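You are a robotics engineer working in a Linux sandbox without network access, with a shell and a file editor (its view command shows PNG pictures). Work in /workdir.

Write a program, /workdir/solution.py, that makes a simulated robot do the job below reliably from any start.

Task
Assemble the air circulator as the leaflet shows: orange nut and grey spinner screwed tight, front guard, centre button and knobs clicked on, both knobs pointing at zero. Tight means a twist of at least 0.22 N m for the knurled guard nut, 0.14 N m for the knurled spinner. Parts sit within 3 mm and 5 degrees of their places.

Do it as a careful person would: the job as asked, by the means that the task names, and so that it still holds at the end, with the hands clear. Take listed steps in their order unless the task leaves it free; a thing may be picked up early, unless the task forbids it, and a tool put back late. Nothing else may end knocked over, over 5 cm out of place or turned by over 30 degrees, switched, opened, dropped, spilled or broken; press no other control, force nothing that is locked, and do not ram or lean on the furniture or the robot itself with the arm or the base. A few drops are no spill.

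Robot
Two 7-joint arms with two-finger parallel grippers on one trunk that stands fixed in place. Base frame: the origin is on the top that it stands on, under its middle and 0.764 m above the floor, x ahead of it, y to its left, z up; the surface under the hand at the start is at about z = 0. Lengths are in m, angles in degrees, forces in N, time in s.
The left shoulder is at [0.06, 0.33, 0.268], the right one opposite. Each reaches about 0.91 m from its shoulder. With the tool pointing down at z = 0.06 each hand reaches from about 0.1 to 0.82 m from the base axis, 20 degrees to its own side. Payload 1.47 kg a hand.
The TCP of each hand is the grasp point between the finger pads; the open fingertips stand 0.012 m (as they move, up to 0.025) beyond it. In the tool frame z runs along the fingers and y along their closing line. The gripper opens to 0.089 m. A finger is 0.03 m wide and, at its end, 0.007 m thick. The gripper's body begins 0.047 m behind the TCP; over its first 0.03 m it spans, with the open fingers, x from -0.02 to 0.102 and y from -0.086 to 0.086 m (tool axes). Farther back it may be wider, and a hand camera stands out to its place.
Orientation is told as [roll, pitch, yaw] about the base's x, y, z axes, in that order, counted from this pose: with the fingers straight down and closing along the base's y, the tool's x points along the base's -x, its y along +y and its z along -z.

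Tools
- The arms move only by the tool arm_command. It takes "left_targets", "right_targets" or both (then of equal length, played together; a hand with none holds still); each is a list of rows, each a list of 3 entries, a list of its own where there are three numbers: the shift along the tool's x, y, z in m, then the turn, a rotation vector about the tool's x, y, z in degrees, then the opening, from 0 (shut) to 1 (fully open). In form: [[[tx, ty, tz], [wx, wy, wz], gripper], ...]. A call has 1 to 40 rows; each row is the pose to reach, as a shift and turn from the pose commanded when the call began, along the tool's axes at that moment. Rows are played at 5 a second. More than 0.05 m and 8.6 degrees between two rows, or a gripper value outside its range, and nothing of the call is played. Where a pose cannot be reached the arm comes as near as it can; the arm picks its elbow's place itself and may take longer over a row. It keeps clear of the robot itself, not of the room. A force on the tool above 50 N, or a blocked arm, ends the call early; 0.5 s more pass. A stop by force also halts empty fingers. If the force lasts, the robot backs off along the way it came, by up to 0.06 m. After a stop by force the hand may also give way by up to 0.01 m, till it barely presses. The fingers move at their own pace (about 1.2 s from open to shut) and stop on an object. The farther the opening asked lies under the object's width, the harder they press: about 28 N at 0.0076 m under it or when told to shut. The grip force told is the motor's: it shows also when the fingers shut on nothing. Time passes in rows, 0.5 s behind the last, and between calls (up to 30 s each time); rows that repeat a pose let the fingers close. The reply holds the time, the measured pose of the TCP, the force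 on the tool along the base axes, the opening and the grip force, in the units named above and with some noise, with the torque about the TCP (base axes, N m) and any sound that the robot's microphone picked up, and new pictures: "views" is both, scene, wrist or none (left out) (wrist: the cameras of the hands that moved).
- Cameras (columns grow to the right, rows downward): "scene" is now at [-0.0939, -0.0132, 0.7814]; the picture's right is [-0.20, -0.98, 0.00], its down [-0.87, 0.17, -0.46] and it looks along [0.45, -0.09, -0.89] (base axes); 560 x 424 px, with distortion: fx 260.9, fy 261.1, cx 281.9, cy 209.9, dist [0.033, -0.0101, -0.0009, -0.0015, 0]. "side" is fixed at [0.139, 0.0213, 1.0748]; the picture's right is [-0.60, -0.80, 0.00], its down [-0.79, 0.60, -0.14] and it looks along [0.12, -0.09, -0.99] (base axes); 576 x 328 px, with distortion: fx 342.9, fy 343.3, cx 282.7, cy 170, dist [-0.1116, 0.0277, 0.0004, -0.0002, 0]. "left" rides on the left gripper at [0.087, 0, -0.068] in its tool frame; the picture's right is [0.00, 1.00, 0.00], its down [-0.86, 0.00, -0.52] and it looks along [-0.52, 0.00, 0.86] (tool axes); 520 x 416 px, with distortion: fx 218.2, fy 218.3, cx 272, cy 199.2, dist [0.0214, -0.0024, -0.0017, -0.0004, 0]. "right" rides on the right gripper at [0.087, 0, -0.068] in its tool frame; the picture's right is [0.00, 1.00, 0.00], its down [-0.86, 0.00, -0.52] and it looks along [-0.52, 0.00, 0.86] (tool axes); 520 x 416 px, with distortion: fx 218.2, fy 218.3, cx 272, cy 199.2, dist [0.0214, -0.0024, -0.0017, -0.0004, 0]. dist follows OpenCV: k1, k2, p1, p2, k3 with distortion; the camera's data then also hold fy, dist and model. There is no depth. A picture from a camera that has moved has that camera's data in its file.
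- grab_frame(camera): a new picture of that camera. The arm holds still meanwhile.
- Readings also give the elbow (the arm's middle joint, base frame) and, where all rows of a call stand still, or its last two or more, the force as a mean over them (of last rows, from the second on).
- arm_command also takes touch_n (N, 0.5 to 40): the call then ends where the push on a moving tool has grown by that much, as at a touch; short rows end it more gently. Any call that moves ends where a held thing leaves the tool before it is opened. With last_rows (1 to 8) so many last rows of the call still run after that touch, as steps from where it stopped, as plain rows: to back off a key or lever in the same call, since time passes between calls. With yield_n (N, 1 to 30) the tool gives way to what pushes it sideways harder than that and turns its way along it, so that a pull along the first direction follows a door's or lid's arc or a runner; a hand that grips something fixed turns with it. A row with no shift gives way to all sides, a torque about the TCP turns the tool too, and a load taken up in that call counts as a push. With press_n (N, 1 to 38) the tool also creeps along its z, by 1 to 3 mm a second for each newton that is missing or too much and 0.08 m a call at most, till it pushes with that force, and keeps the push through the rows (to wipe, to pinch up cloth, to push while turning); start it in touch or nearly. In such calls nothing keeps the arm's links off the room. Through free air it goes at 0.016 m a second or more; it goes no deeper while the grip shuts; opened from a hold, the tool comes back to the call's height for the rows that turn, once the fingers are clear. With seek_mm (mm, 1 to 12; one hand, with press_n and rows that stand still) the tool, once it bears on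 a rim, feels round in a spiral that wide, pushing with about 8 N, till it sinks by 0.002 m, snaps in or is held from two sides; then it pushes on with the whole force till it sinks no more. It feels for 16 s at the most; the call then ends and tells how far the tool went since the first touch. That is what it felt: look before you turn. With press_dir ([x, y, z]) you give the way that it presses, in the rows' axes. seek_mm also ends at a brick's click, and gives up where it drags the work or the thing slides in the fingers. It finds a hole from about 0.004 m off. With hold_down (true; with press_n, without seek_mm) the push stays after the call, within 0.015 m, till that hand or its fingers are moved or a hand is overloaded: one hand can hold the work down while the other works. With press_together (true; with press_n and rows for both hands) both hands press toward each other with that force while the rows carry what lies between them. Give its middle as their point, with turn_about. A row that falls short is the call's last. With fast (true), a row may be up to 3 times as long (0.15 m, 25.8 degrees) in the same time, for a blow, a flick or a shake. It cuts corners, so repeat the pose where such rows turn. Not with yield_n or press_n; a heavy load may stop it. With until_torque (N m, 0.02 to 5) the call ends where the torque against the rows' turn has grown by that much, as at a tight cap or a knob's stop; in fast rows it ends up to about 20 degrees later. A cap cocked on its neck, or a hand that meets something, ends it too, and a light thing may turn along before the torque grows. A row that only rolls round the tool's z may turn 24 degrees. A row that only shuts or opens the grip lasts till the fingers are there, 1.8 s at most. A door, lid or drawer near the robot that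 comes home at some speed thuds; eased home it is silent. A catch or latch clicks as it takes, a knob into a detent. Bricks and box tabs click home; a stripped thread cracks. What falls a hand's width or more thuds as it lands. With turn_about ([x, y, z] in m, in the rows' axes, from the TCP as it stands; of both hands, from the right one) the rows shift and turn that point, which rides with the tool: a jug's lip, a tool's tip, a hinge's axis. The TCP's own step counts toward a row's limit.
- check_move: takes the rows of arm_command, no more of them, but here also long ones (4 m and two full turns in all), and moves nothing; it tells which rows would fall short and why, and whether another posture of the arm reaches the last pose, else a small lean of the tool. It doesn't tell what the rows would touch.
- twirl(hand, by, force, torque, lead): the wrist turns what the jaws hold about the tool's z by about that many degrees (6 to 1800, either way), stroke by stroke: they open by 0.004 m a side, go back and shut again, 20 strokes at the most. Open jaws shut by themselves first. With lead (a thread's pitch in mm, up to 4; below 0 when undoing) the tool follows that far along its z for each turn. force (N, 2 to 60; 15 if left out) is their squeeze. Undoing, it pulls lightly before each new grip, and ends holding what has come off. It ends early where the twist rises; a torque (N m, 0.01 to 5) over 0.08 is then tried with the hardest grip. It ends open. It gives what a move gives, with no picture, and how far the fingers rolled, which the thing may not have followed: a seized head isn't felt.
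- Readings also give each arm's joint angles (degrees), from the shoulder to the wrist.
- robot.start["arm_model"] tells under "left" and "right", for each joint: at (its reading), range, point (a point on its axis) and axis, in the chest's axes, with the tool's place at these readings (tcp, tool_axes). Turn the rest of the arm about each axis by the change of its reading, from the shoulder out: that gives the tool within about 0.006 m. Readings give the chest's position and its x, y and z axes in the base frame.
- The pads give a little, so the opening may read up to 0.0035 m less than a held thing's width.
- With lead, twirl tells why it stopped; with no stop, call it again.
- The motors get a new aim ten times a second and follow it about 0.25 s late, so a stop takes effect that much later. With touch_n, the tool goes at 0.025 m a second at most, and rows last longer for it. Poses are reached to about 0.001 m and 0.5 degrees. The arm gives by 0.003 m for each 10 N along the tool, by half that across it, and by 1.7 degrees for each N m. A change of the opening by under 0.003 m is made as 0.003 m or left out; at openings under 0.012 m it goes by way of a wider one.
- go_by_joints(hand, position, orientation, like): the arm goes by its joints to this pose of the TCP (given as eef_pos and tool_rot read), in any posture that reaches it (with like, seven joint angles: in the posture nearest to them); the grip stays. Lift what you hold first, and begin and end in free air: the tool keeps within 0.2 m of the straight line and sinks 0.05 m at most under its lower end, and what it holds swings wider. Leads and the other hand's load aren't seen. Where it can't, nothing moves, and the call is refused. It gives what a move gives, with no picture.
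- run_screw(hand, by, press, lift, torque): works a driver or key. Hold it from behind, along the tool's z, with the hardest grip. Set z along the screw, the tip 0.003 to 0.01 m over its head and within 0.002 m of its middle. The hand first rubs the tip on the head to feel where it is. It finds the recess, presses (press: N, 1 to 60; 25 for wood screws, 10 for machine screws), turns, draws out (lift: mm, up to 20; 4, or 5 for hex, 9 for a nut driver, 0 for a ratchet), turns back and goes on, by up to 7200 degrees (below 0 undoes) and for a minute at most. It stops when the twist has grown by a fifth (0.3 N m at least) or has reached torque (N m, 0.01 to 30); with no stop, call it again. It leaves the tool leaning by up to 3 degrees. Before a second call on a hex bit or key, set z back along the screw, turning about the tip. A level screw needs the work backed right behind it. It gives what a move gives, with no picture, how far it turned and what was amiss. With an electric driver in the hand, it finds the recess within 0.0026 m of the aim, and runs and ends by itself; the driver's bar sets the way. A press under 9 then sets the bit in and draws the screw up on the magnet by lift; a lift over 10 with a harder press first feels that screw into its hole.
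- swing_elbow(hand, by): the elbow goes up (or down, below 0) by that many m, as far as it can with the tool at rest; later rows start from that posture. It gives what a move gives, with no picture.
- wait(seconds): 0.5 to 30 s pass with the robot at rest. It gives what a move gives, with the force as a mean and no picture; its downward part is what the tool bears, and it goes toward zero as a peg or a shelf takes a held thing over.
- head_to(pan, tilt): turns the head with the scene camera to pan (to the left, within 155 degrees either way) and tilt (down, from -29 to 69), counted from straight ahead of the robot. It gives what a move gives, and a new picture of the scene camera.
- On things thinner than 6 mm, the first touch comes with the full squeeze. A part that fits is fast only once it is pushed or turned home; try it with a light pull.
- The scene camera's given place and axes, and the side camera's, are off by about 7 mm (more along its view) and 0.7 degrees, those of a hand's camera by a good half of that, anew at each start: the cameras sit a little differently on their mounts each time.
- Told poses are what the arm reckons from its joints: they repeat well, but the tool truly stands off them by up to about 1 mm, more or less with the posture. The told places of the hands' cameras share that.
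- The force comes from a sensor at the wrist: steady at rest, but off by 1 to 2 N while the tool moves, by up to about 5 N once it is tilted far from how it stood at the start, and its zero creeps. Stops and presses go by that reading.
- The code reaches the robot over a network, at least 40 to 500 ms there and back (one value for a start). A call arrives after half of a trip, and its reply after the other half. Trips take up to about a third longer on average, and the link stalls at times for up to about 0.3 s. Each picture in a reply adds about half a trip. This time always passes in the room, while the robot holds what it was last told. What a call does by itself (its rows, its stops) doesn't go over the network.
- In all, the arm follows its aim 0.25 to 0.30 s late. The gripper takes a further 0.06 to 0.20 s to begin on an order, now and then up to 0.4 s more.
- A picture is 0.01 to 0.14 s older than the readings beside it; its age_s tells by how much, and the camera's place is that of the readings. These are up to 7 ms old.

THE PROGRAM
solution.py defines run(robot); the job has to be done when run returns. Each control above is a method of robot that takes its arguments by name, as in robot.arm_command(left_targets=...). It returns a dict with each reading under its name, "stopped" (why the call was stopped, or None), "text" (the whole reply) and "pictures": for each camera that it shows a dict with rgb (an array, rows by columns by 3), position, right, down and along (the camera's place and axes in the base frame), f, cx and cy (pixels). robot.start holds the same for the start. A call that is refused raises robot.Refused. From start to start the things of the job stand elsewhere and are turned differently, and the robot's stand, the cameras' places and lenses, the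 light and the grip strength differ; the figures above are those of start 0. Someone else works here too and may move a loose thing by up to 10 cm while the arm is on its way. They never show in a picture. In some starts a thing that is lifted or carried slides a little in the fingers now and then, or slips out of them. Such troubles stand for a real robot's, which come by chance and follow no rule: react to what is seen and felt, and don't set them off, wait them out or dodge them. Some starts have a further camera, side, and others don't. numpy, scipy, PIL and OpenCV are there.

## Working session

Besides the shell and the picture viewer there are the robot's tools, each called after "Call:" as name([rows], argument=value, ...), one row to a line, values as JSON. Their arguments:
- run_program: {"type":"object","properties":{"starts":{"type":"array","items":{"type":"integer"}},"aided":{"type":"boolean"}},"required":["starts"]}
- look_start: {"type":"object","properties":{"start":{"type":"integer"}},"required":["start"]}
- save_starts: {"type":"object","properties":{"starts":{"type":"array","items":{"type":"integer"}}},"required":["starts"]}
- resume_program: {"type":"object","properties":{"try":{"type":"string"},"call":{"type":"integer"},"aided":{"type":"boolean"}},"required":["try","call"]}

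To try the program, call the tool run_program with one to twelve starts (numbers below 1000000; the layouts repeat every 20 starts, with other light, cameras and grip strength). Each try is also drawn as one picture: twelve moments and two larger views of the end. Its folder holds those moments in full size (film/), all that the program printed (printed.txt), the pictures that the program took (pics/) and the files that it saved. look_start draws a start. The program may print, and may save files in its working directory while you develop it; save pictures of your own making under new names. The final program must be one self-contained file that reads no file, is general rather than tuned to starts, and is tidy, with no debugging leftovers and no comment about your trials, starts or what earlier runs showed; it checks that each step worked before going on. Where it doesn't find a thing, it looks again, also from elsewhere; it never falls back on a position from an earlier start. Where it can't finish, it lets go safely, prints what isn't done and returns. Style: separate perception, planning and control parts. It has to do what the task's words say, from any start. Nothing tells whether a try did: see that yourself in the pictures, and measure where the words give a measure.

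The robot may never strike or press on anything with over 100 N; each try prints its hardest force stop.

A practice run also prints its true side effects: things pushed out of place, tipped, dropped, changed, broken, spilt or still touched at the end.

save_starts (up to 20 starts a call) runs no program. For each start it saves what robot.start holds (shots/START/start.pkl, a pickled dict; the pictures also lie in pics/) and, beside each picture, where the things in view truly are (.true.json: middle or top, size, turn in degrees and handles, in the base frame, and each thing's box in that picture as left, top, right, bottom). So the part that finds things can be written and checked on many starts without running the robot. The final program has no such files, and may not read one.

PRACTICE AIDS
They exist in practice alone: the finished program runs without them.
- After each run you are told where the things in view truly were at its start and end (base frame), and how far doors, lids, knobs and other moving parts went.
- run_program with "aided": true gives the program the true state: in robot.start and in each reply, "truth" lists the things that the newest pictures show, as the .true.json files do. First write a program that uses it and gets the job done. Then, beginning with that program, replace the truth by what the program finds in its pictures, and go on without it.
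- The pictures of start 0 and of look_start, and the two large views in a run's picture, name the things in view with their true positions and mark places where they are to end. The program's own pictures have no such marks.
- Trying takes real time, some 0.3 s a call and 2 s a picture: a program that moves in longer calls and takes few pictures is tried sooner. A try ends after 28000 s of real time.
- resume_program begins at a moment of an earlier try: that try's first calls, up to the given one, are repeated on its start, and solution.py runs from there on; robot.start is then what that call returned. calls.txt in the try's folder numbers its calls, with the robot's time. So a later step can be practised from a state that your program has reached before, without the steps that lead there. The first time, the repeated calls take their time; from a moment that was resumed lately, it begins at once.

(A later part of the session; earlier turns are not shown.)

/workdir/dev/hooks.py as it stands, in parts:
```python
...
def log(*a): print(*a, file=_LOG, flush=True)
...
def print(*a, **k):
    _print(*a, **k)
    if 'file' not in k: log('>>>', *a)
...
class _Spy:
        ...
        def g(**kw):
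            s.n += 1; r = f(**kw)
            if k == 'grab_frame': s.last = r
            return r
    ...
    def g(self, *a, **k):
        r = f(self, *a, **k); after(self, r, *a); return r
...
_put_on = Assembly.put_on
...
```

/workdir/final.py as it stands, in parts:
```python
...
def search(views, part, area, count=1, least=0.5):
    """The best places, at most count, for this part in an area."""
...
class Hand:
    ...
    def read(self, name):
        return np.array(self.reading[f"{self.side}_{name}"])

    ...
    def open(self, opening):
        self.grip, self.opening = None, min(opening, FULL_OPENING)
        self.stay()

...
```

```bash
cd /workdir; cat > fl.sh <<'E'
# usage: fl.sh RUN START... : recovery events
R=$1; shift; for s in "$@"; do echo "== $s"; grep -nE "FOUND|>>>|RELOC" runs/${R}_start$s/log.txt | sed -E 's/ +/ /g; s/np.float64//; s/FOUND lost False//; s/array//; s/Mishap: the //; s/ open 0\.[0-9]+//; s/ toward -?[0-9]+//; s/\.0 / /g' | awk '/on purpose|slipped/{p=1} p' | grep -vE "has moved" | tail -n +${S:-1} | cut -c1-125 | head -${N:-16}; done
E
S=10 N=12 sh fl.sh 051 140; S=14 N=10 sh fl.sh 051 142;  N=34 sh fl.sh 051 147; N=18 sh fl.sh 051 148 149; N=8 sh fl.sh 051 150 151
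```

```text
== 140
636:  astray True rotor [ 0.2916 -0.0858 0.1365] tilt 18 q0.60 err [3.6 1.2 0.5] true tilt 20
637: RELOC rotor ((0.0), 'left lean 0 swing 0 tilt 0 pick 290 put 320 cost 0.2', ([0.251, 0.075, 0.009]))
693:  astray False rotor [0.252 0.0729 0.022 ] tilt 0 q0.93 err [4. 1.9 0. ] true tilt 0
775:>>> spinner was dropped on purpose.
806:  astray True spinner [ 0.3728 -0.0966 0.135 ] tilt 151 q0.82 err [-0.2 0.4 -1. ] true tilt 147
807: RELOC spinner ((5.9), 'left lean 33 swing -90 tilt -90 pick 10 put 220 cost 5.9', ([0.249, 0.063, 0.009]))
870:  astray True spinner [0.2425 0.0626 0.0237] tilt 89 q0.56 err [-4.5 -1.4 -0.3] true tilt 85
871: RELOC spinner ((0.0), 'right lean -57 swing 90 tilt 0 pick 180 put 340 cost 0.5', ([0.279, 0.083, 0.009]))
899:>>> right hand was stopped (right hand): the force on the tool passed its limit at 54 N (the readings are from after the 
935:  astray True spinner [0.2749 0.0841 0.0189] tilt 178 q0.73 err [-1.1 0.1 -0.1] true tilt 180
936: RELOC spinner ((0.6), 'right lean -57 swing 90 tilt 90 pick 60 put 340 cost 0.6', ([0.279, 0.083, 0.009]))
981:  astray True spinner [0.2754 0.0839 0.0243] tilt 75 q0.62 err [-0.6 -1.1 0.3] true tilt 85
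== 142
879: RELOC centre button ((0.2), 'left lean -57 swing 90 tilt 90 pick 310 put 0 cost 0.2', ([ 0.2305, -0.1279, 0.009 ]))
936:  astray True centre button [ 0.2245 -0.1208 0.0281] tilt 87 q0.79 err [0.5 2.2 1.1] true tilt 82
937: RELOC centre button ((0.0), 'left lean -57 swing 90 tilt 0 pick 160 put 0 cost 1.2', ([ 0.2304, -0.1179, 0.009 ]))
959:>>> left hand was stopped in row 1 (left hand): the arm was blocked (arm near the robot's body); the commanded pose is no
963:>>> left hand was stopped in row 1 (left hand): the arm was blocked (hand on the robot's body); the commanded pose is now
967:>>> left hand was stopped in row 5 (left hand): the arm was blocked (arm near the robot's body); the commanded pose is no
986:>>> Not done: the centre button is not mounted.
== 147
322:>>> guard nut was dropped on purpose.
355:  astray False guard nut [ 0.3218 -0.0923 0.015 ] tilt 0 q1.00 err [-0.2 -0.3 -0. ] true tilt 0
357: RELOC guard nut ((1.1), 'left lean 0 swing 0 tilt 0 pick 290 put 330 cost 3.0', ([ 0.3109, -0.1319, 0.009 ]))
632:>>> front guard slipped out of the fingers.
664:  astray False front guard [ 0.4042 -0.2314 0.038 ] tilt 0 q0.91 err [ 0.2 -0.4 -0. ] true tilt 0
738:>>> centre button was dropped on purpose.
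769:  astray True centre button [ 0.3493 -0.0085 0.1791] tilt 171 q0.70 err [ 0.3 -0.5 -2.9] true tilt 0
770: RELOC centre button ((0.7), 'right lean 33 swing -90 tilt -90 pick 70 put 350 cost 0.7', ([ 0.3138, -0.1389, 0.009 ]))
815:  astray True centre button [ 0.3157 -0.1397 0.0297] tilt 91 q0.82 err [-0.3 -0.7 1.7] true tilt 90
816: RELOC centre button ((0.0), 'left lean -57 swing 90 tilt 0 pick 350 put 350 cost 0.9', ([ 0.3038, -0.1387, 0.009 ]))
893:  astray True centre button [ 0.3043 -0.1383 0.0125] tilt 174 q0.64 err [ 0.3 -0.3 -4.5] true tilt 0
894: RELOC centre button ((0.8), 'left lean -57 swing 90 tilt 90 pick 310 put 350 cost 0.8', ([ 0.3038, -0.1387, 0.009 ]))
969:  astray True centre button [ 0.2965 -0.138 0.0296] tilt 89 q0.82 err [-0.5 -0. 1.6] true tilt 90
970: RELOC centre button ((0.0), 'left lean -57 swing 90 tilt 0 pick 160 put 350 cost 0.8', ([ 0.3038, -0.1387, 0.009 ]))
1001:>>> centre button slipped out of the fingers.
1049:  astray True centre button [ 0.2845 -0.1351 0.0128] tilt 171 q0.67 err [-0.5 -1.1 -4.2] true tilt 0
1050: RELOC centre button ((0.6), 'left lean -57 swing 90 tilt 90 pick 300 put 350 cost 0.6', ([ 0.2838, -0.1384, 0.009 ]))
1123:  astray True centre button [ 0.2773 -0.135 0.0285] tilt 87 q0.83 err [-0.7 -1. 1.5] true tilt 82
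1124: RELOC centre button ((0.0), 'left lean -57 swing 90 tilt 0 pick 170 put 350 cost 0.7', ([ 0.2838, -0.1384, 0.009 ]))
1205:  astray True centre button [ 0.2847 -0.1401 0.0141] tilt 160 q0.66 err [-0.3 -1.1 -2.9] true tilt 0
1206: RELOC centre button ((0.6), 'left lean -57 swing 90 tilt 90 pick 320 put 350 cost 0.6', ([ 0.2838, -0.1384, 0.009 ]))
1234:>>> centre button slipped out of the fingers.
1280:  astray True centre button [ 0.2854 -0.1401 0.0131] tilt 170 q0.66 err [ 0.4 -1.1 -3.9] true tilt 0
1281: RELOC centre button ((0.4), 'left lean -57 swing 90 tilt 90 pick 310 put 350 cost 0.4', ([ 0.2838, -0.1384, 0.009 ]))
1355:  astray True centre button [ 0.2775 -0.1361 0.0289] tilt 87 q0.82 err [-0.5 -0.1 1.9] true tilt 82
1356: RELOC centre button ((0.0), 'left lean -57 swing 90 tilt 0 pick 160 put 350 cost 0.7', ([ 0.2838, -0.1384, 0.009 ]))
1437:  astray True centre button [ 0.2839 -0.14 0.0139] tilt 160 q0.65 err [-0.1 -1. -3.1] true tilt 0
1438: RELOC centre button ((0.6), 'left lean -57 swing 90 tilt 90 pick 320 put 350 cost 0.6', ([ 0.2838, -0.1384, 0.009 ]))
1512:  astray True centre button [ 0.2969 -0.1353 0.0135] tilt 169 q0.65 err [-0.1 -0.3 -3.5] true tilt 0
1513: RELOC centre button ((0.7), 'left lean -57 swing 90 tilt 90 pick 320 put 350 cost 0.7', ([ 0.2938, -0.1385, 0.009 ]))
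1586:  astray True centre button [ 0.2593 -0.1291 0.0169] tilt 179 q0.90 err [ 0.3 -0.1 -0.1] true tilt 180
1587: RELOC centre button ((0.4), 'left lean -57 swing 90 tilt 90 pick 290 put 350 cost 0.4', ([ 0.2834, -0.1584, 0.009 ]))
1661:  astray True centre button [ 0.303 -0.1619 0.0173] tilt 179 q0.90 err [ 0. -0.9 0.3] true tilt 180
1662: RELOC centre button ((0.9), 'left lean -57 swing 90 tilt 90 pick 350 put 350 cost 0.9', ([ 0.3034, -0.1587, 0.009 ]))
== 148
305:>>> rear guard was dropped on purpose.
336:  astray False rear guard [0.4097 0.116 0.032 ] tilt 0 q1.00 err [-1.3 -1. 0. ] true tilt 0
423:>>> guard nut was dropped on purpose.
452:  astray False guard nut [ 0.3264 -0.0716 0.115 ] tilt 0 q0.00 err [-0.6 1.4 0. ] true tilt 0
554:>>> rotor was dropped on purpose.
582:  astray True rotor [ 0.3225 -0.0473 0.1578] tilt 7 q0.60 err [ 3.5 3.7 -0.2] true tilt 7
583: RELOC rotor ((0.0), 'right lean 0 swing 0 tilt 0 pick 40 put 60 cost 0.0', ([0.277, 0.113, 0.009]))
626:  astray False rotor [0.2764 0.1135 0.022 ] tilt 0 q0.93 err [2.4 4.5 0. ] true tilt 0
727:>>> spinner was dropped on purpose.
758:  astray True spinner [ 0.3654 -0.1064 0.1134] tilt 175 q0.87 err [-0.6 1.6 1.4] true tilt 180
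759: RELOC spinner None
760:>>> Taking the rotor off again to get at the spinner.
762: RELOC rotor ((0.0), 'right lean 0 swing 0 tilt 0 pick 40 put 60 cost 0.0', ([0.277, 0.113, 0.009]))
774:>>> rotor slipped out of the fingers.
816:  astray False rotor [0.2749 0.1745 0.022 ] tilt 0 q0.96 err [-4.1 -2.5 0. ] true tilt 180
857:  astray True spinner [ 0.3657 -0.1069 0.1121] tilt 176 q0.90 err [-0.3 1.1 0.1] true tilt 180
858: RELOC spinner ((4.2), 'left lean 33 swing -90 tilt -90 pick 350 put 290 cost 4.2', ([0.435, 0.071, 0.009]))
880:>>> fingers came down on something at the spinner.
== 149
340:>>> rear guard was dropped on purpose.
372:  astray True rear guard [0.3743 0.2072 0.0473] tilt 12 q0.94 err [0.3 1.2 1.3] true tilt 11
373: RELOC rear guard ((0.0), 'left lean 0 swing 0 tilt 0 pick 270 put 350 cost 0.1', ([0.3615, 0.3335, 0.009 ]))
419:  astray False rear guard [0.362 0.3346 0.0316] tilt 0 q0.97 err [ 0. 0.6 -0.4] true tilt 0
498:>>> guard nut was dropped on purpose.
530:  astray False guard nut [ 0.2723 -0.0536 0.015 ] tilt 0 q0.77 err [0.3 1.4 0. ] true tilt 0
532: RELOC guard nut ((1.1), 'left lean 19 swing 0 tilt 0 pick 220 put 170 cost 3.2', ([ 0.264, -0.104, 0.009]))
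700:>>> spinner was dropped on purpose.
731:  astray True spinner [0.2703 0.0038 0.1473] tilt 174 q0.53 err [ 1.3 0.8 -7.7] true tilt 0
732: RELOC spinner ((1.0), 'right lean 33 swing -90 tilt -90 pick 320 put 110 cost 1.0', ([ 0.183, -0.055, 0.009]))
755:>>> right hand cannot get to where it is needed.
784:  astray True spinner [0.2698 0.0015 0.1558] tilt 14 q0.78 err [ 0.8 -1.5 0.8] true tilt 0
785: RELOC spinner ((0.0), 'left lean 0 swing 0 tilt 0 pick 290 put 290 cost 0.0', ([ 0.183, -0.055, 0.009]))
850:  astray True spinner [ 0.1848 -0.0564 0.0145] tilt 125 q0.53 err [ 1.8 -1.4 -4.5] true tilt 0
851: RELOC spinner ((15.5), 'left lean 0 swing 0 tilt 90 pick 290 put 290 cost 15.5', ([ 0.183, -0.055, 0.009]))
858:>>> fingers came down on something at the spinner.
892:  astray True spinner [ 0.1848 -0.0563 0.0146] tilt 125 q0.53 err [ 1.8 -1.3 -4.4] true tilt 0
893: RELOC spinner ((15.4), 'right lean 0 swing 0 tilt -90 pick 120 put 110 cost 15.4', ([ 0.183, -0.055, 0.009]))
== 150
106:>>> knob was dropped on purpose.
137:  astray True knob [ 0.2869 -0.3951 0.0236] tilt 29 q0.61 err [-1.1 -1.1 1.6] true tilt 90
138: RELOC knob ((0.2), 'right lean 33 swing 0 tilt 0 pick 320 put 200 cost 6.0', ([ 0.2683, -0.4838, 0.009 ]))
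183:  astray True knob [ 0.2716 -0.4824 0.0242] tilt 90 q0.62 err [-0.4 -0.4 2.2] true tilt 84
184: RELOC knob ((17.2), 'right lean 0 swing 0 tilt 90 pick 330 put 80 cost 17.2', ([ 0.3823, -0.0322, 0.009 ]))
234:  astray True knob [ 0.3799 -0.0342 0.0235] tilt 25 q0.65 err [-2.1 -1.2 1.5] true tilt 84
235: RELOC knob ((0.1), 'right lean 0 swing 0 tilt 0 pick 70 put 70 cost 0.3', ([ 0.4123, -0.0318, 0.009 ]))
278:  astray True knob [ 0.4137 -0.0272 0.0224] tilt 22 q0.64 err [-2.3 -1.2 0.4] true tilt 84
== 151
370:>>> guard nut was dropped on purpose.
414:  astray False guard nut [ 0.3156 -0.1619 0.115 ] tilt 0 q0.00 err [-0.4 -0.9 0. ] true tilt 0
534:>>> spinner was dropped on purpose.
568:  astray True spinner [ 0.2585 -0.3233 0.0247] tilt 101 q0.64 err [-1.5 0.7 0.7] true tilt 85
569: RELOC spinner ((16.0), 'right lean 0 swing 0 tilt 90 pick 0 put 60 cost 16.0', ([0.247, 0.007, 0.009]))
626:  astray True spinner [0.2481 0.0086 0.0248] tilt 81 q0.64 err [ 0.1 -0.4 0.8] true tilt 85
627: RELOC spinner ((0.0), 'right lean -57 swing 90 tilt 0 pick 60 put 340 cost 0.2', ([0.247, 0.087, 0.009]))
671:  astray True spinner [0.2474 0.084 0.0154] tilt 126 q0.54 err [ 0.4 -3. -3.6] true tilt 0
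```

```bash
cd /workdir; p() { echo "== $1"; sed -n "$2p" runs/051_start$1/log.txt | sed -E 's/ +/ /g; s/Mz[-0-9.]+ //; s/; the commanded.*//' | cut -c1-${3:-175}; }; p 140 884,899; p 141 240,256; p 142 946,959; p 144 436,447; p 149 745,755
```

```text
== 140
1340.9 r spinner:grasp.travel.travel go_by_ [ 0.4338 -0.2203 0.3471] h82.5 l20.1 F[ 0.1 -0.6 -0.2] g0.0553 q3 3
1343.1 r spinner:grasp.travel.travel go_by_ [ 0.3824 -0.1006 0.3337] h115.1 l23.9 F[ 0.4 -0.7 -0.2] g0.0553 q3 2
1344.5 r spinner:grasp.travel.travel go_by_ [ 0.2909 -0.002 0.3182] h147.9 l28.3 F[ 0.8 -0.1 -0.4] g0.0553 q3 2
1346.0 r spinner:grasp.travel.travel go_by_ [0.1708 0.0623 0.3041] h-180.0 l32.2 F[ 1.1 0.7 -0.4] g0.0555 q3 3
1348.4 r spinner:grasp.travel.travel arm_co8 [0.1725 0.0627 0.1248] h179.8 l32.2 F[ 0.9 0.6 -0.3] g0.0555 q3 4
1350.6 r spinner:relocate.grasp.close_on arm_co3 [0.2058 0.0639 0.0698] h-179.9 l32.0 F[ 1. 0.6 -0.4] g0.0553 q3 1
1353.1 r spinner:grasp.close_on.feel arm_co8 [0.2244 0.0618 0.0401] h179.9 l31.9 F[ 1. 0.7 -0.3] g0.0555 q3 -1
1354.7 r spinner:relocate.grasp.close_on arm_co1 [0.2239 0.0621 0.0404] h180.0 l32.0 F[0.7 1.2 0.4] g0.028 q3 -1
 look 119_spinner_grasp.pkl held est-true [-40.9747 -0.9 8.3739] tilt 88 yaw 0.0
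1356.1 r spinner:retrieve.relocate.lift arm_co1 [0.224 0.0619 0.0519] h-180.0 l31.9 F[ 0.9 0.5 -0.6] g0.028 q3 -0
1357.1 r spinner:put_down.travel.travel arm_co1 [0.2251 0.0617 0.0658] h-179.9 l31.9 F[ 1. 0.7 -0.4] g0.028 q3 0
1359.2 r spinner:put_down.travel.travel go_by_ [0.2379 0.0713 0.0657] h113.4 l2.2 F[ 0.4 0.1 -0.7] g0.028 q3 2
1360.9 r spinner:put_down.travel.travel arm_co5 [0.2447 0.0754 0.0668] h80.2 l-12.8 F[ 0.5 0.5 -0.7] g0.028 q3 1
1362.7 r spinner:put_down.travel.travel arm_co5 [0.2494 0.0798 0.0649] h46.8 l-27.2 F[ 0.8 1.3 -0.5] g0.028 q3 -58
1365.5 r spinner:put_down.travel.travel go_by_ [0.2545 0.0789 0.0463] h24.4 l-36.4 F[0.8 1.5 0.8] g0.0275 q3 -64 stopped (right hand): the force on the tool passed its limit a
>>> Mishap: the right hand was stopped (right hand): the force on the tool passed its limit at 54 N (the readings are from after the stop)
== 141
 look 038_knob_grasp.pkl held est-true [-37.2566 6.2068 3.6935] tilt 180 yaw 158.0
 307.1 l knob:retrieve.relocate.lift arm_co1 [ 0.188 -0.0978 0.0524] h170.0 l32.6 F[0.5 0.1 0. ] g0.0248 q3 -2
 308.1 l knob:put_down.travel.travel arm_co1 [ 0.1881 -0.0982 0.0812] h170.0 l32.7 F[ 0.3 -0.2 0.2] g0.0248 q3 -0
 309.6 l knob:put_down.travel.travel go_by_ [ 0.2047 -0.1064 0.0804] h-148.8 l15.8 F[0.1 0.3 0. ] g0.0248 q3 1
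 310.9 l knob:put_down.travel.travel go_by_ [ 0.2214 -0.1134 0.0802] h-107.3 l-0.8 F[-0.1 0.5 0.4] g0.0248 q3 0
 311.7 l knob:put_down.travel.travel arm_co1 [ 0.221 -0.1136 0.0961] h-107.5 l-0.8 F[0.4 0.4 0.1] g0.0248 q3 0
 313.1 l knob:put_down.travel.travel arm_co4 [ 0.2339 -0.1179 0.0957] h-79.7 l-12.5 F[-0.2 0.5 0. ] g0.0248 q3 -1
 314.6 l knob:put_down.travel.travel arm_co4 [ 0.244 -0.1231 0.0959] h-53.1 l-22.9 F[0.1 0.4 0.2] g0.0248 q3 -14
 317.5 l knob:put_down.travel.travel go_by_ [ 0.2691 -0.1301 0.0954] h2.5 l-45.7 F[-0.4 0. -0.1] g0.0248 q3 1
 318.3 l knob:put_down.travel.travel arm_co1 [ 0.2695 -0.13 0.073 ] h2.4 l-45.7 F[0.5 0.4 0.1] g0.0248 q3 0
 REFUSED go_by_joints the left arm refused a move: it found no way there; nothing moved
 318.3 l knob:put_down.travel.travel go_by_ [ 0.2695 -0.13 0.073 ] h2.4 l-45.7 F[0.5 0.4 0.1] g0.0248 q3 0
 319.9 l knob:put_down.travel.travel arm_co4 [ 0.2804 -0.134 0.0722] h26.9 l-55.8 F[ 0.1 -0.3 -0.2] g0.0248 q3 -0 left hand out of reach, approached as far as the arm can: row
 320.7 l knob:put_down.travel.travel arm_co1 [ 0.2805 -0.1338 0.0721] h26.8 l-55.8 F[ 0. -0.1 0.1] g0.0248 q3 -0 left hand out of reach, approached as far as the arm can: row 
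 321.5 l knob:put_down.travel.travel arm_co1 [ 0.2806 -0.1338 0.0721] h26.8 l-55.8 F[ 0.2 -0.1 0.2] g0.0248 q3 -0 left hand out of reach, approached as far as the arm can: row
 322.3 l knob:put_down.travel.travel arm_co1 [ 0.2805 -0.1339 0.0721] h26.8 l-55.8 F[0.1 0. 0.3] g0.0248 q3 -0 left hand out of reach, approached as far as the arm can: row 1 
>>> Mishap: the left hand cannot get to where it is needed.
== 142
1566.9 l centre:relocate.grasp.close_on arm_co3 [ 0.1897 -0.1086 0.0707] h160.2 l30.0 F[ 1.5 1.2 -0.3] g0.0597 q3 -1
1569.3 l centre:grasp.close_on.feel arm_co8 [ 0.2062 -0.1136 0.0405] h160.1 l30.4 F[ 0.9 1.3 -0.4] g0.0597 q3 -3
1571.4 l centre:relocate.grasp.close_on arm_co1 [ 0.2061 -0.1138 0.0406] h160.1 l30.5 F[1.1 1.2 0.1] g0.038 q3 -3
 look 130_centre_grasp.pkl held est-true [-29.6247 11.0823 10.8784] tilt 83 yaw 146.1
1572.8 l centre:retrieve.relocate.lift arm_co1 [ 0.2059 -0.1135 0.0527] h160.1 l30.4 F[ 1.9 1. -0.4] g0.038 q3 -2
1573.9 l centre:put_down.travel.travel arm_co1 [ 0.2057 -0.1133 0.0651] h159.9 l30.3 F[ 1.3 0.8 -0.2] g0.038 q3 -2
1576.1 l centre:put_down.travel.travel go_by_ [ 0.2098 -0.1155 0.0655] h-133.3 l1.2 F[ 1.1 0.9 -0.3] g0.038 q3 5
1577.9 l centre:put_down.travel.travel arm_co5 [ 0.2131 -0.1153 0.0655] h-100.1 l-13.4 F[ 1. 0.4 -0.4] g0.038 q3 7
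1579.8 l centre:put_down.travel.travel arm_co5 [ 0.214 -0.1162 0.0646] h-66.4 l-27.7 F[ 1.5 0.9 -0.1] g0.038 q3 -10
 REFUSED go_by_joints the left arm refused a move: it found no way there; nothing moved
1579.8 l centre:put_down.travel.travel go_by_ [ 0.214 -0.1162 0.0646] h-66.4 l-27.7 F[ 1.5 0.9 -0.1] g0.038 q3 -10
1583.1 l centre:put_down.travel.travel arm_co5 [ 0.217 -0.1174 0.0645] h-33.2 l-42.5 F[ 1.6 1.1 -0.1] g0.038 q3 -55
1585.9 l centre:put_down.travel.travel arm_co5 [ 0.216 -0.1171 0.0647] h-33.2 l-42.5 F[ 2. 1. -0.3] g0.038 q3 -55 stopped in row 1 (left hand): the arm was blocked (arm near t
>>> Mishap: the left hand was stopped in row 1 (left hand): the arm was blocked (arm near the robot's body)
== 144
 565.7 l knob:retrieve.relocate.grasp arm_co1 [ 0.1517 -0.0666 0.1303] h37.9 l-0.0 F[ 0. -0.2 -0.2] g0.0496 q3 -2
 567.9 l knob:grasp.travel.travel go_by_ [ 0.1344 -0.0616 0.1293] h-21.6 l7.8 F[ 0.2 -0.3 -0.4] g0.0496 q3 -2
 569.8 l knob:grasp.travel.travel go_by_ [ 0.1169 -0.056 0.1293] h-81.1 l15.9 F[ 0. -0.4 -0.3] g0.0496 q3 3
 571.4 l knob:grasp.travel.travel go_by_ [ 0.101 -0.0492 0.128 ] h-140.8 l23.9 F[ 0.1 -0.6 -0.5] g0.0496 q3 11
 REFUSED go_by_joints the left arm refused a move: it found no way there; nothing moved
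 571.4 l knob:grasp.travel.travel go_by_ [ 0.101 -0.0492 0.128 ] h-140.8 l23.9 F[ 0.1 -0.6 -0.5] g0.0496 q3 11
 574.1 l knob:grasp.travel.travel arm_co4 [ 0.0921 -0.046 0.1275] h-170.2 l27.8 F[ 0.1 -0.6 -0.6] g0.0496 q3 -38
 575.0 l knob:grasp.travel.travel arm_co4 [ 0.0924 -0.0461 0.1275] h-170.0 l27.8 F[-0.1 -0.3 -0.6] g0.0496 q3 -38 left hand out of reach, approached as far as the arm can: row
 575.9 l knob:grasp.travel.travel arm_co4 [ 0.0923 -0.0461 0.1275] h-170.0 l27.8 F[ 0.1 -0.4 -0.4] g0.0496 q3 -38 left hand out of reach, approached as far as the arm can: row
 576.8 l knob:grasp.travel.travel arm_co4 [ 0.0924 -0.0461 0.1275] h-170.0 l27.8 F[ 0.1 -0.4 -0.4] g0.0496 q3 -38 left hand out of reach, approached as far as the arm can: row
 577.7 l knob:grasp.travel.travel arm_co4 [ 0.0924 -0.0461 0.1275] h-170.0 l27.8 F[ 0.2 -0.3 -0.6] g0.0496 q3 -38 left hand out of reach, approached as far as the arm can: row
>>> Mishap: the left hand cannot get to where it is needed.
== 149
 987.9 r spinner:grasp.travel.travel go_by_ [ 0.4499 -0.3584 0.3621] h-60.1 l-29.4 F[ 0.6 -1.5 -1.1] g0.0552 q3 0
 989.1 r spinner:grasp.travel.travel go_by_ [ 0.4445 -0.2278 0.3477] h-54.9 l-37.0 F[ 0.9 -2.1 -0.8] g0.0552 q3 1
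 990.3 r spinner:grasp.travel.travel go_by_ [ 0.3964 -0.1044 0.334 ] h-50.0 l-44.6 F[ 1.5 -2.7 -0.2] g0.0552 q3 3
 991.6 r spinner:grasp.travel.travel go_by_ [ 0.3092 -0.0014 0.3202] h-44.8 l-51.9 F[ 1.7 -2.4 0. ] g0.0552 q3 15
 REFUSED go_by_joints the right arm refused a move: it found no way there; nothing moved
 991.6 r spinner:grasp.travel.travel go_by_ [ 0.3092 -0.0014 0.3202] h-44.8 l-51.9 F[ 1.7 -2.4 0. ] g0.0552 q3 15
 993.0 r spinner:grasp.travel.travel arm_co4 [0.2494 0.035 0.3122] h-43.1 l-55.6 F[ 2. -2.3 0. ] g0.0552 q3 20 right hand out of reach, approached as far as the arm can: row 3
 994.0 r spinner:grasp.travel.travel arm_co5 [0.2334 0.0441 0.286 ] h-41.7 l-56.8 F[ 1.9 -2.8 0.5] g0.0552 q3 21 right hand out of reach, approached as far as the arm can: row
 994.8 r spinner:grasp.travel.travel arm_co4 [0.2337 0.0439 0.2863] h-41.8 l-56.7 F[ 1.8 -2.7 0.5] g0.0552 q3 21 right hand out of reach, approached as far as the arm can: row
 995.6 r spinner:grasp.travel.travel arm_co4 [0.2337 0.0439 0.2863] h-41.8 l-56.7 F[ 2. -2.9 0.4] g0.0552 q3 21 right hand out of reach, approached as far as the arm can: row 
>>> Mishap: the right hand cannot get to where it is needed.
```

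```bash
cd /workdir; p() { echo "== $1"; sed -n "$2p" runs/051_start$1/log.txt | sed -E 's/ +/ /g; s/Mz[-0-9.]+ //; s/; the commanded.*//' | cut -c1-${3:-175}; }; p 151 671,700 190; p 146 418,439 150 | tail -8; p 146 613,631 150 | tail -7
```

```text
== 151
 FOUND lost False astray True spinner [0.2474 0.084 0.0154] tilt 126 toward -67 q0.54 err [ 0.4 -3. -3.6] true tilt 0
 RELOC spinner (np.float64(16.0), 'right lean 0.0 swing 0.0 tilt -90.0 open 0.055 pick 110 put 350 cost 16.0', array([0.327, 0.087, 0.009]))
1155.3 r spinner:retrieve.relocate.grasp arm_co1 [0.2481 0.0848 0.1211] h-49.1 l-0.1 F[-0.2 1.3 0.4] g0.0545 q3 -0
1156.4 r spinner:grasp.travel.travel arm_co1 [0.2475 0.0847 0.1444] h-49.1 l-0.1 F[-0.3 1.3 0.3] g0.0545 q3 0
1158.4 r spinner:grasp.travel.travel go_by_ [0.2551 0.066 0.1452] h4.0 l-12.1 F[-0.1 1.5 -0.1] g0.0545 q3 2
1160.2 r spinner:grasp.travel.travel arm_co4 [0.2593 0.0564 0.1446] h30.4 l-18.0 F[0.1 1.8 0.9] g0.0545 q3 1
1162.0 r spinner:grasp.travel.travel arm_co4 [0.2623 0.0469 0.144 ] h56.8 l-23.9 F[-0.3 1. 0.2] g0.0545 q3 -9
1165.5 r spinner:grasp.travel.travel go_by_ [0.2685 0.0285 0.145 ] h109.9 l-36.0 F[-0.9 0.2 0.1] g0.0545 q3 -1
1166.9 r spinner:grasp.travel.travel arm_co2 [0.2673 0.0276 0.1139] h110.2 l-35.8 F[-0.4 0.4 0.3] g0.0545 q3 -0
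1168.4 r spinner:relocate.grasp.close_on arm_co3 [0.2539 0.0646 0.0619] h109.9 l-35.7 F[-0.6 0.2 0.1] g0.0545 q3 3
1171.3 r spinner:grasp.close_on.feel arm_co8 [0.2486 0.0826 0.0355] h109.8 l-35.7 F[-0.7 0.2 0.7] g0.0545 q3 5 stopped in row 8 (right hand): the force on the tool changed by as much as was 
1172.5 r spinner:relocate.grasp.close_on arm_co1 [0.2489 0.0818 0.0366] h109.8 l-35.7 F[-0.8 0.3 0.1] g0.0545 q3 5
1174.2 r spinner:relocate.grasp.close_on arm_co1 [0.2486 0.0822 0.0378] h109.9 l-35.8 F[-1.7 -1. 3.7] g0.0297 q3 5
 look 095_spinner_grasp.pkl held est-true [ 5.0038 -14.2029 -1.388 ] tilt 0 yaw -69.1
1176.0 r spinner:retrieve.relocate.lift arm_co1 [0.248 0.0815 0.0475] h109.9 l-35.7 F[-0.7 0.3 0.1] g0.0297 q3 5
1177.2 r spinner:put_down.travel.travel arm_co1 [0.2484 0.0816 0.0607] h109.8 l-35.7 F[-0.5 0.4 -0.1] g0.0297 q3 5
1179.0 r spinner:put_down.travel.travel arm_co4 [0.27 0.0842 0.0601] h79.7 l-27.0 F[-0.8 1. 0.6] g0.0297 q3 7
1180.8 r spinner:put_down.travel.travel arm_co4 [0.2919 0.0858 0.0614] h50.3 l-18.1 F[-0.2 1.1 0.2] g0.0297 q3 -38
1183.4 r spinner:put_down.travel.travel go_by_ [0.3372 0.0851 0.06 ] h-10.2 l-0.1 F[-0.1 1.3 -0.2] g0.0297 q3 0
1184.6 r spinner:put_down.travel.travel arm_co1 [0.3368 0.0852 0.0541] h-9.6 l-0.1 F[ 0. 1.4 -0.3] g0.0297 q3 1
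1186.9 r spinner:relocate.put_down.feel arm_co9 [0.337 0.0858 0.0434] h-10.1 l0.3 F[-0.2 1.3 1. ] g0.0297 q3 1 stopped in row 7 (right hand): the force on the tool changed by as much as was 
1188.9 r spinner:relocate.put_down.let_go arm_co1 [0.337 0.0857 0.0434] h-10.1 l0.3 F[-0.3 1.3 0.5] g0.046 q3 1
1190.4 r spinner:relocate.put_down.let_go arm_co3 [0.3369 0.0855 0.083 ] h-10.1 l0.4 F[-0.2 1.2 -0.1] g0.046 q3 1
 STATE 575
1193.6 l spinner:retrieve.find.look_round arm_co1 [0.1221 0.6847 0.4197] h80.0 l-0.1 F[-0.2 -1.1 -0.9] g0.0888 q3 -2
1195.8 r spinner:park.travel.travel arm_co6 [0.3359 0.0858 0.3081] h-10.2 l0.1 F[-0.2 1.5 -0.3] g0.046 q3 2
1197.3 r spinner:park.travel.travel go_by_ [ 0.4236 -0.0113 0.321 ] h-18.0 l0.1 F[-0.3 1.5 -0.2] g0.046 q3 -4
1198.8 r spinner:park.travel.travel go_by_ [ 0.4805 -0.1241 0.3334] h-25.7 l-0.0 F[-0.1 1.4 0.6] g0.046 q3 -11
1200.5 r spinner:park.travel.travel go_by_ [ 0.5042 -0.2447 0.3453] h-33.3 l0.0 F[0. 1. 0.3] g0.046 q3 0
1201.9 r spinner:park.travel.travel go_by_ [ 0.4957 -0.3629 0.3585] h-41.3 l-0.1 F[-0.3 1.2 0.2] g0.046 q3 0
 563.5 l guard:grasp.travel.travel go_by_ [0.5335 0.2443 0.3412] h6.5 l0.8 F[-0.2 0.3 0.1] g0.062 q3 22
 565.2 l guard:grasp.travel.travel go_by_ [0.5131 0.1156 0.3286] h-5.7 l1.2 F[0.1 0.1 0.3] g0.062 q3 3
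 566.5 l guard:grasp.travel.travel go_by_ [ 0.4571 -0.0088 0.3149] h-17.8 l1.4 F[-0.1 -0.2 -0.1] g0.062 q3 2
 567.9 l guard:grasp.travel.travel go_by_ [ 0.3666 -0.1173 0.3017] h-30.1 l1.6 F[ 0.1 -0.2 -0.6] g0.062 q3 3
 569.3 l guard:grasp.travel.travel arm_co3 [ 0.3689 -0.115 0.228 ] h-30.0 l1.5 F[-0.3 -0.1 0.4] g0.062 q3 3
 570.8 l guard:relocate.grasp.close_on arm_co3 [ 0.3669 -0.1154 0.1621] h-29.9 l1.6 F[-0.1 -0.4 0.6] g0.0624 q3 4
 573.2 l guard:grasp.close_on.feel arm_co8 [ 0.3659 -0.1151 0.1345] h-29.9 l1.6 F[-0.2 0.2 1.4] g0.062 q3 4 stopped in row 8 (left hand): the force on
>>> Mishap: the fingers came down on something at the guard nut.
 look 082_guard_locate.pkl 
 locate [0.4434 0.0858 0.009 ] yaw 0.0 q0.90 err [-1.6 -1.2 -0. ] 122.0 tilt 0
 858.0 l guard:mount.grasp arm_co3 [0.4447 0.0865 0.0683] h-39.7 l-0.1 F[0.7 1.2 0.9] g0.0713 q3 -8
 look 083_guard_locate.pkl 
 locate [0.4431 0.0858 0.009 ] yaw 0.0 q0.58 err [-1.9 -0.2 -0. ] 122.0 tilt 0
 860.0 l guard:grasp.close_on.feel arm_co8 [0.4426 0.085 0.0607] h-40.3 l0.1 F[1.2 1.9 0.2] g0.0713 q3 -8 stopped in row 4 (left hand): the force on t
>>> Mishap: the fingers came down on something at the guard nut.
```

```bash
cd /workdir; p() { echo "== $1"; sed -n "$2p" runs/051_start$1/log.txt | sed -E 's/ +/ /g; s/Mz[-0-9.]+ //; s/; the commanded.*//' | cut -c1-${3:-175}; }; grep -n ">>>" runs/051_start151/log.txt | cut -c1-60; p 151 722,745 150
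```

```text
370:>>> Mishap: the guard nut was dropped on purpose.
534:>>> Mishap: the spinner was dropped on purpose.
805:>>> Mishap: the left hand was stopped in row 1 (left han
810:>>> Mishap: the left hand was stopped in row 1 (left han
815:>>> Mishap: the left hand was stopped in row 1 (left han
837:>>> Not done: the spinner is not mounted; the front guar
== 151
 EXAMINE spinner [ 0.5336 -0.1366 0.1006] tilt 106 toward -116 q0.69 err [ 211.6 -226.6 81.6] true tilt 0
 EXAMINE spinner [ 0.5459 -0.1536 0.0721] tilt 129 toward -134 q0.57 err [ 223.9 -243.6 53.1] true tilt 0
 EXAMINE spinner [0.5374 0.0846 0.0632] tilt 56 toward -38 q0.70 err [215.4 -5.4 44.2] true tilt 0
 EXAMINE spinner [0.4175 0.2334 0.0114] tilt 70 toward 39 q0.61 err [ 95.5 143.4 -7.6] true tilt 0
 EXAMINE spinner [0.007 0.0338 0.0514] tilt 138 toward 92 q0.79 err [-315. -56.2 32.4] true tilt 0
 EXAMINE spinner [0.4173 0.2292 0.0189] tilt 75 toward 31 q0.56 err [ 95.3 139.2 -0.1] true tilt 0
1244.0 l spinner:retrieve.find.look_round arm_co1 [0.3273 0.0873 0.19 ] h72.6 l0.1 F[-0.2 -1.1 -0.9] g0.0888 q3 2
1245.5 l spinner:look_round.travel.travel go_by_ [0.3236 0.0875 0.1187] h72.6 l-0.0 F[-0.4 -1.3 -1.1] g0.0888 q3 4
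 look 099_spinner_look_round.pkl 
1248.5 l spinner:look_round.travel.travel go_by_ [0.324 0.0872 0.1186] h15.0 l0.1 F[-0.2 -1.2 -0.9] g0.0888 q3 -2
1250.9 l spinner:look_round.travel.travel go_by_ [0.324 0.0873 0.1185] h-42.6 l-0.0 F[-0.3 -1.3 -0.9] g0.0888 q3 -2
 look 100_spinner_look_round.pkl 
1253.9 l spinner:look_round.travel.travel go_by_ [0.3239 0.0873 0.1183] h-100.1 l0.0 F[-0.3 -1.1 -0.8] g0.0888 q3 -2
1256.2 l spinner:look_round.travel.travel go_by_ [0.3238 0.0873 0.1189] h-157.6 l-0.1 F[-0.2 -1.2 -0.9] g0.0888 q3 -3
 look 101_spinner_look_round.pkl 
 EXAMINE spinner [0.3242 0.0865 0.0156] tilt 118 toward -63 q0.57 err [ 2.2 -3.5 -3.4] true tilt 0
 FOUND lost False astray True spinner [0.3242 0.0865 0.0156] tilt 118 toward -63 q0.57 err [ 2.2 -3.5 -3.4] true tilt 0
 RELOC spinner (np.float64(15.2), 'left lean 0.0 swing 0.0 tilt 90.0 open 0.055 pick 300 put 0 cost 15.2', array([0.277, 0.027, 0.009]))
1264.7 l spinner:retrieve.relocate.grasp arm_co1 [0.3237 0.0872 0.119 ] h-157.5 l-0.0 F[-0.2 -1.2 -1. ] g0.0547 q3 -3
1265.9 l spinner:grasp.travel.travel arm_co1 [0.3238 0.0871 0.1478] h-157.5 l-0.0 F[-0.2 -1.3 -0.9] g0.0547 q3 -2
1268.3 l spinner:grasp.travel.travel go_by_ [0.3377 0.0634 0.1476] h-108.9 l14.1 F[-0.4 -1.1 -1.5] g0.0547 q3 9
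1270.4 l spinner:grasp.travel.travel go_by_ [0.3508 0.0401 0.1467] h-59.9 l27.9 F[-0.2 -0.7 -1.6] g0.0547 q3 1
1271.8 l spinner:grasp.travel.travel arm_co2 [0.3509 0.0398 0.1186] h-60.1 l27.8 F[-0.4 -0.5 -1.5] g0.0547 q3 1
1273.3 l spinner:relocate.grasp.close_on arm_co3 [0.3368 0.0669 0.0597] h-60.1 l27.6 F[-0.3 -0.6 -1.6] g0.0547 q3 1
```

```bash
cd /workdir; p() { echo "== $1"; sed -n "$2p" runs/051_start$1/log.txt | sed -E 's/ +/ /g; s/Mz[-0-9.]+ //; s/; the commanded.*//' | cut -c1-${3:-175}; }; p 151 790,822 150; sed -n 418,552p runs/051_start146/log.txt | grep -E "close_on|look 0.*grasp|stopped" | sed -E 's/ +/ /g' | cut -c1-150
```

```text
== 151
1335.3 l spinner:retrieve.relocate.grasp arm_co1 [ 0.2085 -0.1261 0.1828] h42.9 l-0.0 F[-0.1 -1.4 -0.9] g0.0547 q3 7
1336.5 l spinner:grasp.travel.travel arm_co1 [ 0.2082 -0.1262 0.2016] h42.8 l-0.0 F[ 0. -1.3 -1. ] g0.0547 q3 7
1338.2 l spinner:grasp.travel.travel go_by_ [ 0.1756 -0.1033 0.2026] h1.0 l-20.6 F[-0.1 -1.6 -1. ] g0.0547 q3 14
1340.1 l spinner:grasp.travel.travel go_by_ [ 0.1471 -0.078 0.2024] h-40.3 l-41.0 F[-0.2 -2. -0.1] g0.0547 q3 3
1341.7 l spinner:grasp.travel.travel arm_co3 [ 0.1475 -0.0785 0.1424] h-39.7 l-41.0 F[ 0.1 -2.3 -0.1] g0.0547 q3 6
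1343.5 l spinner:relocate.grasp.close_on arm_co3 [ 0.1803 -0.1056 0.0931] h-40.0 l-41.5 F[-0.1 -2. -0.1] g0.0547 q3 5
1346.0 l spinner:grasp.close_on.feel arm_co8 [ 0.198 -0.1203 0.0677] h-40.1 l-40.9 F[-0.1 -2. -0.1] g0.0547 q3 4
1348.1 l spinner:relocate.grasp.close_on arm_co1 [ 0.1981 -0.1198 0.0678] h-40.1 l-40.8 F[ 1.4 -0.2 0.4] g0.0269 q3 4
 look 109_spinner_grasp.pkl held est-true [ -85.9 -146.8 28.612] tilt 0 yaw -137.1
1349.8 l spinner:retrieve.relocate.lift arm_co1 [ 0.1973 -0.1208 0.0776] h-39.9 l-40.5 F[ 1.3 -2.8 -5.7] g0.0269 q3 4
1351.3 l spinner:retrieve.relocate.lift arm_co2 [ 0.1821 -0.1076 0.1019] h-40.0 l-40.5 F[ 0.6 -2.8 -5.6] g0.0269 q3 5
1352.5 l spinner:put_down.travel.travel arm_co1 [ 0.1815 -0.1079 0.1177] h-40.1 l-41.1 F[ 0.3 -3.1 -5.6] g0.0269 q3 6
1356.1 l spinner:put_down.travel.travel go_by_ [ 0.1771 -0.0428 0.1173] h-79.7 l0.1 F[ 0.5 -0.4 -4.6] g0.0269 q3 -0
1357.6 l spinner:put_down.travel.travel arm_co3 [ 0.1778 -0.0524 0.0739] h-79.8 l-4.3 F[-3.2 6.2 29.7] g0.0269 q3 0
1359.0 l spinner:put_down.travel.travel arm_co1 [ 0.178 -0.0515 0.0736] h-79.8 l-4.6 F[-0.9 2. -2.7] g0.0269 q3 0 stopped in row 1 (left hand): the fo
>>> Mishap: the left hand was stopped in row 1 (left hand): the force on the tool passed its limit at 64 N (the readings are from after the stop)
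1360.2 l spinner:put_down.travel.travel arm_co1 [ 0.1777 -0.0521 0.0848] h-80.0 l-4.1 F[ 1.1 -2.7 -6.4] g0.0269 q3 0
1361.6 l spinner:put_down.travel.travel go_by_ [ 0.1772 -0.0444 0.0865] h-80.1 l-0.7 F[ 0.9 -4.6 -5.3] g0.0269 q3 0
1362.9 l spinner:put_down.travel.travel arm_co2 [ 0.1778 -0.0491 0.0734] h-79.5 l-3.8 F[-4.6 7.6 33. ] g0.0269 q3 0
1364.3 l spinner:put_down.travel.travel arm_co1 [ 0.1775 -0.0471 0.0733] h-78.9 l-3.6 F[-0.8 2.6 -1.3] g0.0269 q3 1 stopped in row 1 (left hand): the 
>>> Mishap: the left hand was stopped in row 1 (left hand): the force on the tool passed its limit at 58 N (the readings are from after the stop)
1366.3 l spinner:put_down.travel.travel arm_co1 [ 0.1778 -0.0487 0.1003] h-79.5 l-3.1 F[-1.2 1.2 -4.4] g0.0269 q3 0
1367.6 l spinner:put_down.travel.travel go_by_ [ 0.1776 -0.0444 0.1016] h-80.0 l-0.0 F[ 0.9 -3.1 -5.6] g0.0269 q3 1
1369.0 l spinner:put_down.travel.travel arm_co2 [ 0.1778 -0.0501 0.0731] h-79.6 l-3.7 F[-5.4 8.6 32.2] g0.0269 q3 1
1370.2 l spinner:put_down.travel.travel arm_co1 [ 0.1775 -0.0482 0.0733] h-79.5 l-3.5 F[-1.2 4.5 -0.9] g0.0269 q3 1 stopped in row 1 (left hand): the 
>>> Mishap: the left hand was stopped in row 1 (left hand): the force on the tool passed its limit at 66 N (the readings are from after the stop)
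1371.4 l spinner:put_down.travel.travel arm_co1 [ 0.1788 -0.0505 0.0844] h-79.2 l-3.3 F[ 1.6 -3.1 -6.5] g0.0269 q3 1
1372.7 l spinner:put_down.travel.travel go_by_ [ 0.178 -0.0452 0.0863] h-80.0 l-0.4 F[ 1.3 -4.1 -6. ] g0.0269 q3 1
1374.1 l spinner:put_down.travel.travel arm_co2 [ 0.1783 -0.0482 0.0727] h-79.5 l-3.5 F[-3.6 9.2 32.1] g0.0269 q3 1
1375.4 l spinner:put_down.travel.travel arm_co1 [ 0.1774 -0.0462 0.0735] h-79.2 l-3.1 F[-1.1 2.8 -1.6] g0.0269 q3 1 stopped in row 1 (left hand): the 
1377.0 l -:park.travel.travel arm_co2 [ 0.1778 -0.0475 0.1326] h-79.2 l-2.8 F[-0.5 -1.1 -5.9] g0.0269 q3 1
1379.2 l -:park.travel.travel go_by_ [0.2851 0.0105 0.133 ] h-60.5 l-2.7 F[ 0.1 -2.1 -5.4] g0.0269 q3 1
1381.6 l -:park.travel.travel go_by_ [0.369 0.0974 0.1331] h-41.7 l-2.2 F[-1. -0.8 -6. ] g0.0269 q3 1
 570.8 l guard:relocate.grasp.close_on arm_co3 [ 0.3669 -0.1154 0.1621] h-29.9 l1.6 F[-0.1 -0.4 0.6] Mz0.03 g0.0624 q3 4
 573.2 l guard:grasp.close_on.feel arm_co8 [ 0.3659 -0.1151 0.1345] h-29.9 l1.6 F[-0.2 0.2 1.4] Mz0.03 g0.062 q3 4 stopped in row 8 (left hand): the f
 672.7 l guard:relocate.grasp.close_on arm_co3 [ 0.367 -0.1229 0.1623] h-0.0 l1.7 F[-0.5 0.1 0.1] Mz0.04 g0.062 q3 2
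 675.2 l guard:grasp.close_on.feel arm_co8 [ 0.3655 -0.1234 0.1342] h0.0 l2.2 F[-0.4 0. 0.3] Mz0.02 g0.0624 q3 3 stopped in row 8 (left hand): the for
 676.3 l guard:relocate.grasp.close_on arm_co1 [ 0.3654 -0.1229 0.1351] h0.0 l2.2 F[-0.5 0. -0.3] Mz0.03 g0.062 q3 3
 682.1 l guard:relocate.grasp.close_on arm_co1 [ 0.3662 -0.1252 0.1379] h-0.1 l2.2 F[ 0.3 -3.4 2.2] Mz0.0 g0.0175 q3 3
```

```bash
cd /workdir; cat > dev/t_slip.py <<'E'
import glob,re,sys,collections
import numpy as np
cnt=collections.Counter(); sl=collections.Counter(); out=[]; slides=collections.defaultdict(list)
for d in sorted(sum((glob.glob(f'runs/{r}_*') for r in sys.argv[1:]),[])):
    L=open(d+'/log.txt').read().splitlines(); cur=None
    for l in L:
        m=re.match(r'\s*([\d.]+) (\w) (\w+):(\S+) \S+ .*?\[(.*?)\].* g([\d.]+)',l)
        if m:
            t=float(m[1]); p=np.array(m[5].split(),float)
            if re.search(r'\.lift\b',m[4]) and cur is None: cur=dict(part=m[3],t=last[0],p=last[1],s=0,zmax=0,g=last[2]); cnt[m[3]]+=1
            if cur:
                cur['s']+=np.linalg.norm(p-last[1])
                if 'left the tool' in l:
                    sl[cur['part']]+=1; out.append(f"{d[5:8]}/{d.split('start')[1]} {cur['part']} t{last[0]-cur['t']:.1f}-{t-cur['t']:.1f} s{cur['s']:.3f} dz{p[2]-cur['p'][2]:.3f} g0 {cur['g']} gprev {last[2]} {m[4].split('.')[-1]}"); cur=None
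                elif 'let_go' in m[4] or 'screw' in m[4] or abs(float(m[6])-cur['g'])>0.008: cur=None
            last=(t,p,float(m[6]))
        m=re.search(r'look \d+_(\w+?)_put_on.pkl held est-true \[(.*?)\] tilt (\S+)',l)
        if m: slides[m[1]].append(f"{float(m[2].split()[2]):.0f}/{m[3]}")
print({k:f'{sl[k]}/{v}' for k,v in cnt.items()}); print('\n'.join(out))
for k,v in slides.items(): print(k,' '.join(v))
E
python dev/t_slip.py 038 049 050 051
```

```text
{'knob': '2/110', 'rear': '1/36', 'guard': '0/56', 'rotor': '4/38', 'spinner': '2/57', 'front': '14/74', 'centre': '2/41'}
049/102 front t1.8-2.8 s0.016 dz0.016 g0 0.0481 gprev 0.0476 lift
049/104 rotor t1.3-2.1 s0.017 dz0.017 g0 0.0393 gprev 0.0387 lift
049/104 front t1.3-2.6 s0.072 dz0.072 g0 0.0476 gprev 0.0476 lift
049/104 front t20.9-23.1 s0.572 dz0.210 g0 0.0473 gprev 0.0473 travel
049/107 knob t5.6-7.1 s0.348 dz0.065 g0 0.0266 gprev 0.0266 travel
049/109 front t31.1-33.4 s0.766 dz0.190 g0 0.0471 gprev 0.0471 travel
049/116 front t1.2-2.7 s0.073 dz0.073 g0 0.0474 gprev 0.0474 lift
049/116 front t6.8-8.4 s0.472 dz0.192 g0 0.0474 gprev 0.0467 travel
049/120 front t29.5-31.6 s0.766 dz0.191 g0 0.0472 gprev 0.0472 travel
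049/120 front t31.3-33.5 s0.809 dz0.181 g0 0.0468 gprev 0.0468 travel
049/123 rotor t6.0-7.7 s0.382 dz0.178 g0 0.0392 gprev 0.0387 travel
049/123 spinner t1.6-3.1 s0.072 dz0.072 g0 0.0296 gprev 0.0296 lift
049/123 spinner t228.2-230.0 s1.345 dz0.068 g0 0.0301 gprev 0.0291 travel
049/125 front t0.0-1.8 s0.014 dz0.014 g0 0.0475 gprev 0.0475 lift
049/125 front t2.1-3.5 s0.192 dz0.192 g0 0.0475 gprev 0.0475 travel
049/125 front t0.8-1.6 s0.026 dz0.026 g0 0.0473 gprev 0.0473 lift
049/125 front t22.7-24.3 s0.764 dz0.191 g0 0.0473 gprev 0.0473 travel
050/107 rotor t3.3-4.7 s0.202 dz0.180 g0 0.0392 gprev 0.0392 travel
050/114 rear t1.1-2.2 s0.035 dz0.034 g0 0.0041 gprev 0.002 travel
051/142 knob t7.5-9.0 s0.225 dz0.120 g0 0.0267 gprev 0.0267 travel
051/142 front t3.0-4.3 s0.158 dz0.097 g0 0.0481 gprev 0.0481 travel
051/147 front t2.8-3.6 s0.029 dz0.028 g0 0.0481 gprev 0.0481 travel
051/147 centre t9.9-10.5 s0.134 dz0.124 g0 0.0369 gprev 0.0291 travel
051/147 centre t6.3-7.0 s0.054 dz0.023 g0 0.0377 gprev 0.0359 travel
051/148 rotor t3.3-4.9 s0.154 dz0.072 g0 0.04 gprev 0.04 travel
knob 0/0 0/1 -0/0 0/0 -0/0 -0/0 0/0 1/0 0/0 0/0 0/0 -0/0 -0/0 0/1 -1/0 0/1 -0/0 -0/0 1/0 0/0 -0/0 0/0 -1/0 0/0 -0/0 -1/0 0/0 1/0 -1/0 0/0 -1/0 0/1 0/1 -0/0 -0/0 2/4 -0/0 0/0 -0/0 0/1 0/0 -2/0 -0/0 1/0 -0/0 0/0 0/0 0/0 0/0 -1/0 -3/1 -0/0 0/0 -0/0 -0/0 0/0 0/0 0/0 -0/0 0/0 -0/0 1/2 0/0 1/0 -0/0 0/0 -0/0 -0/0
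front 0/0 1/0 -0/0 4/0 1/0 0/0 0/0 2/0 1/0 0/0 0/0 -0/0 1/0 6/0 0/0 0/0 1/0
```

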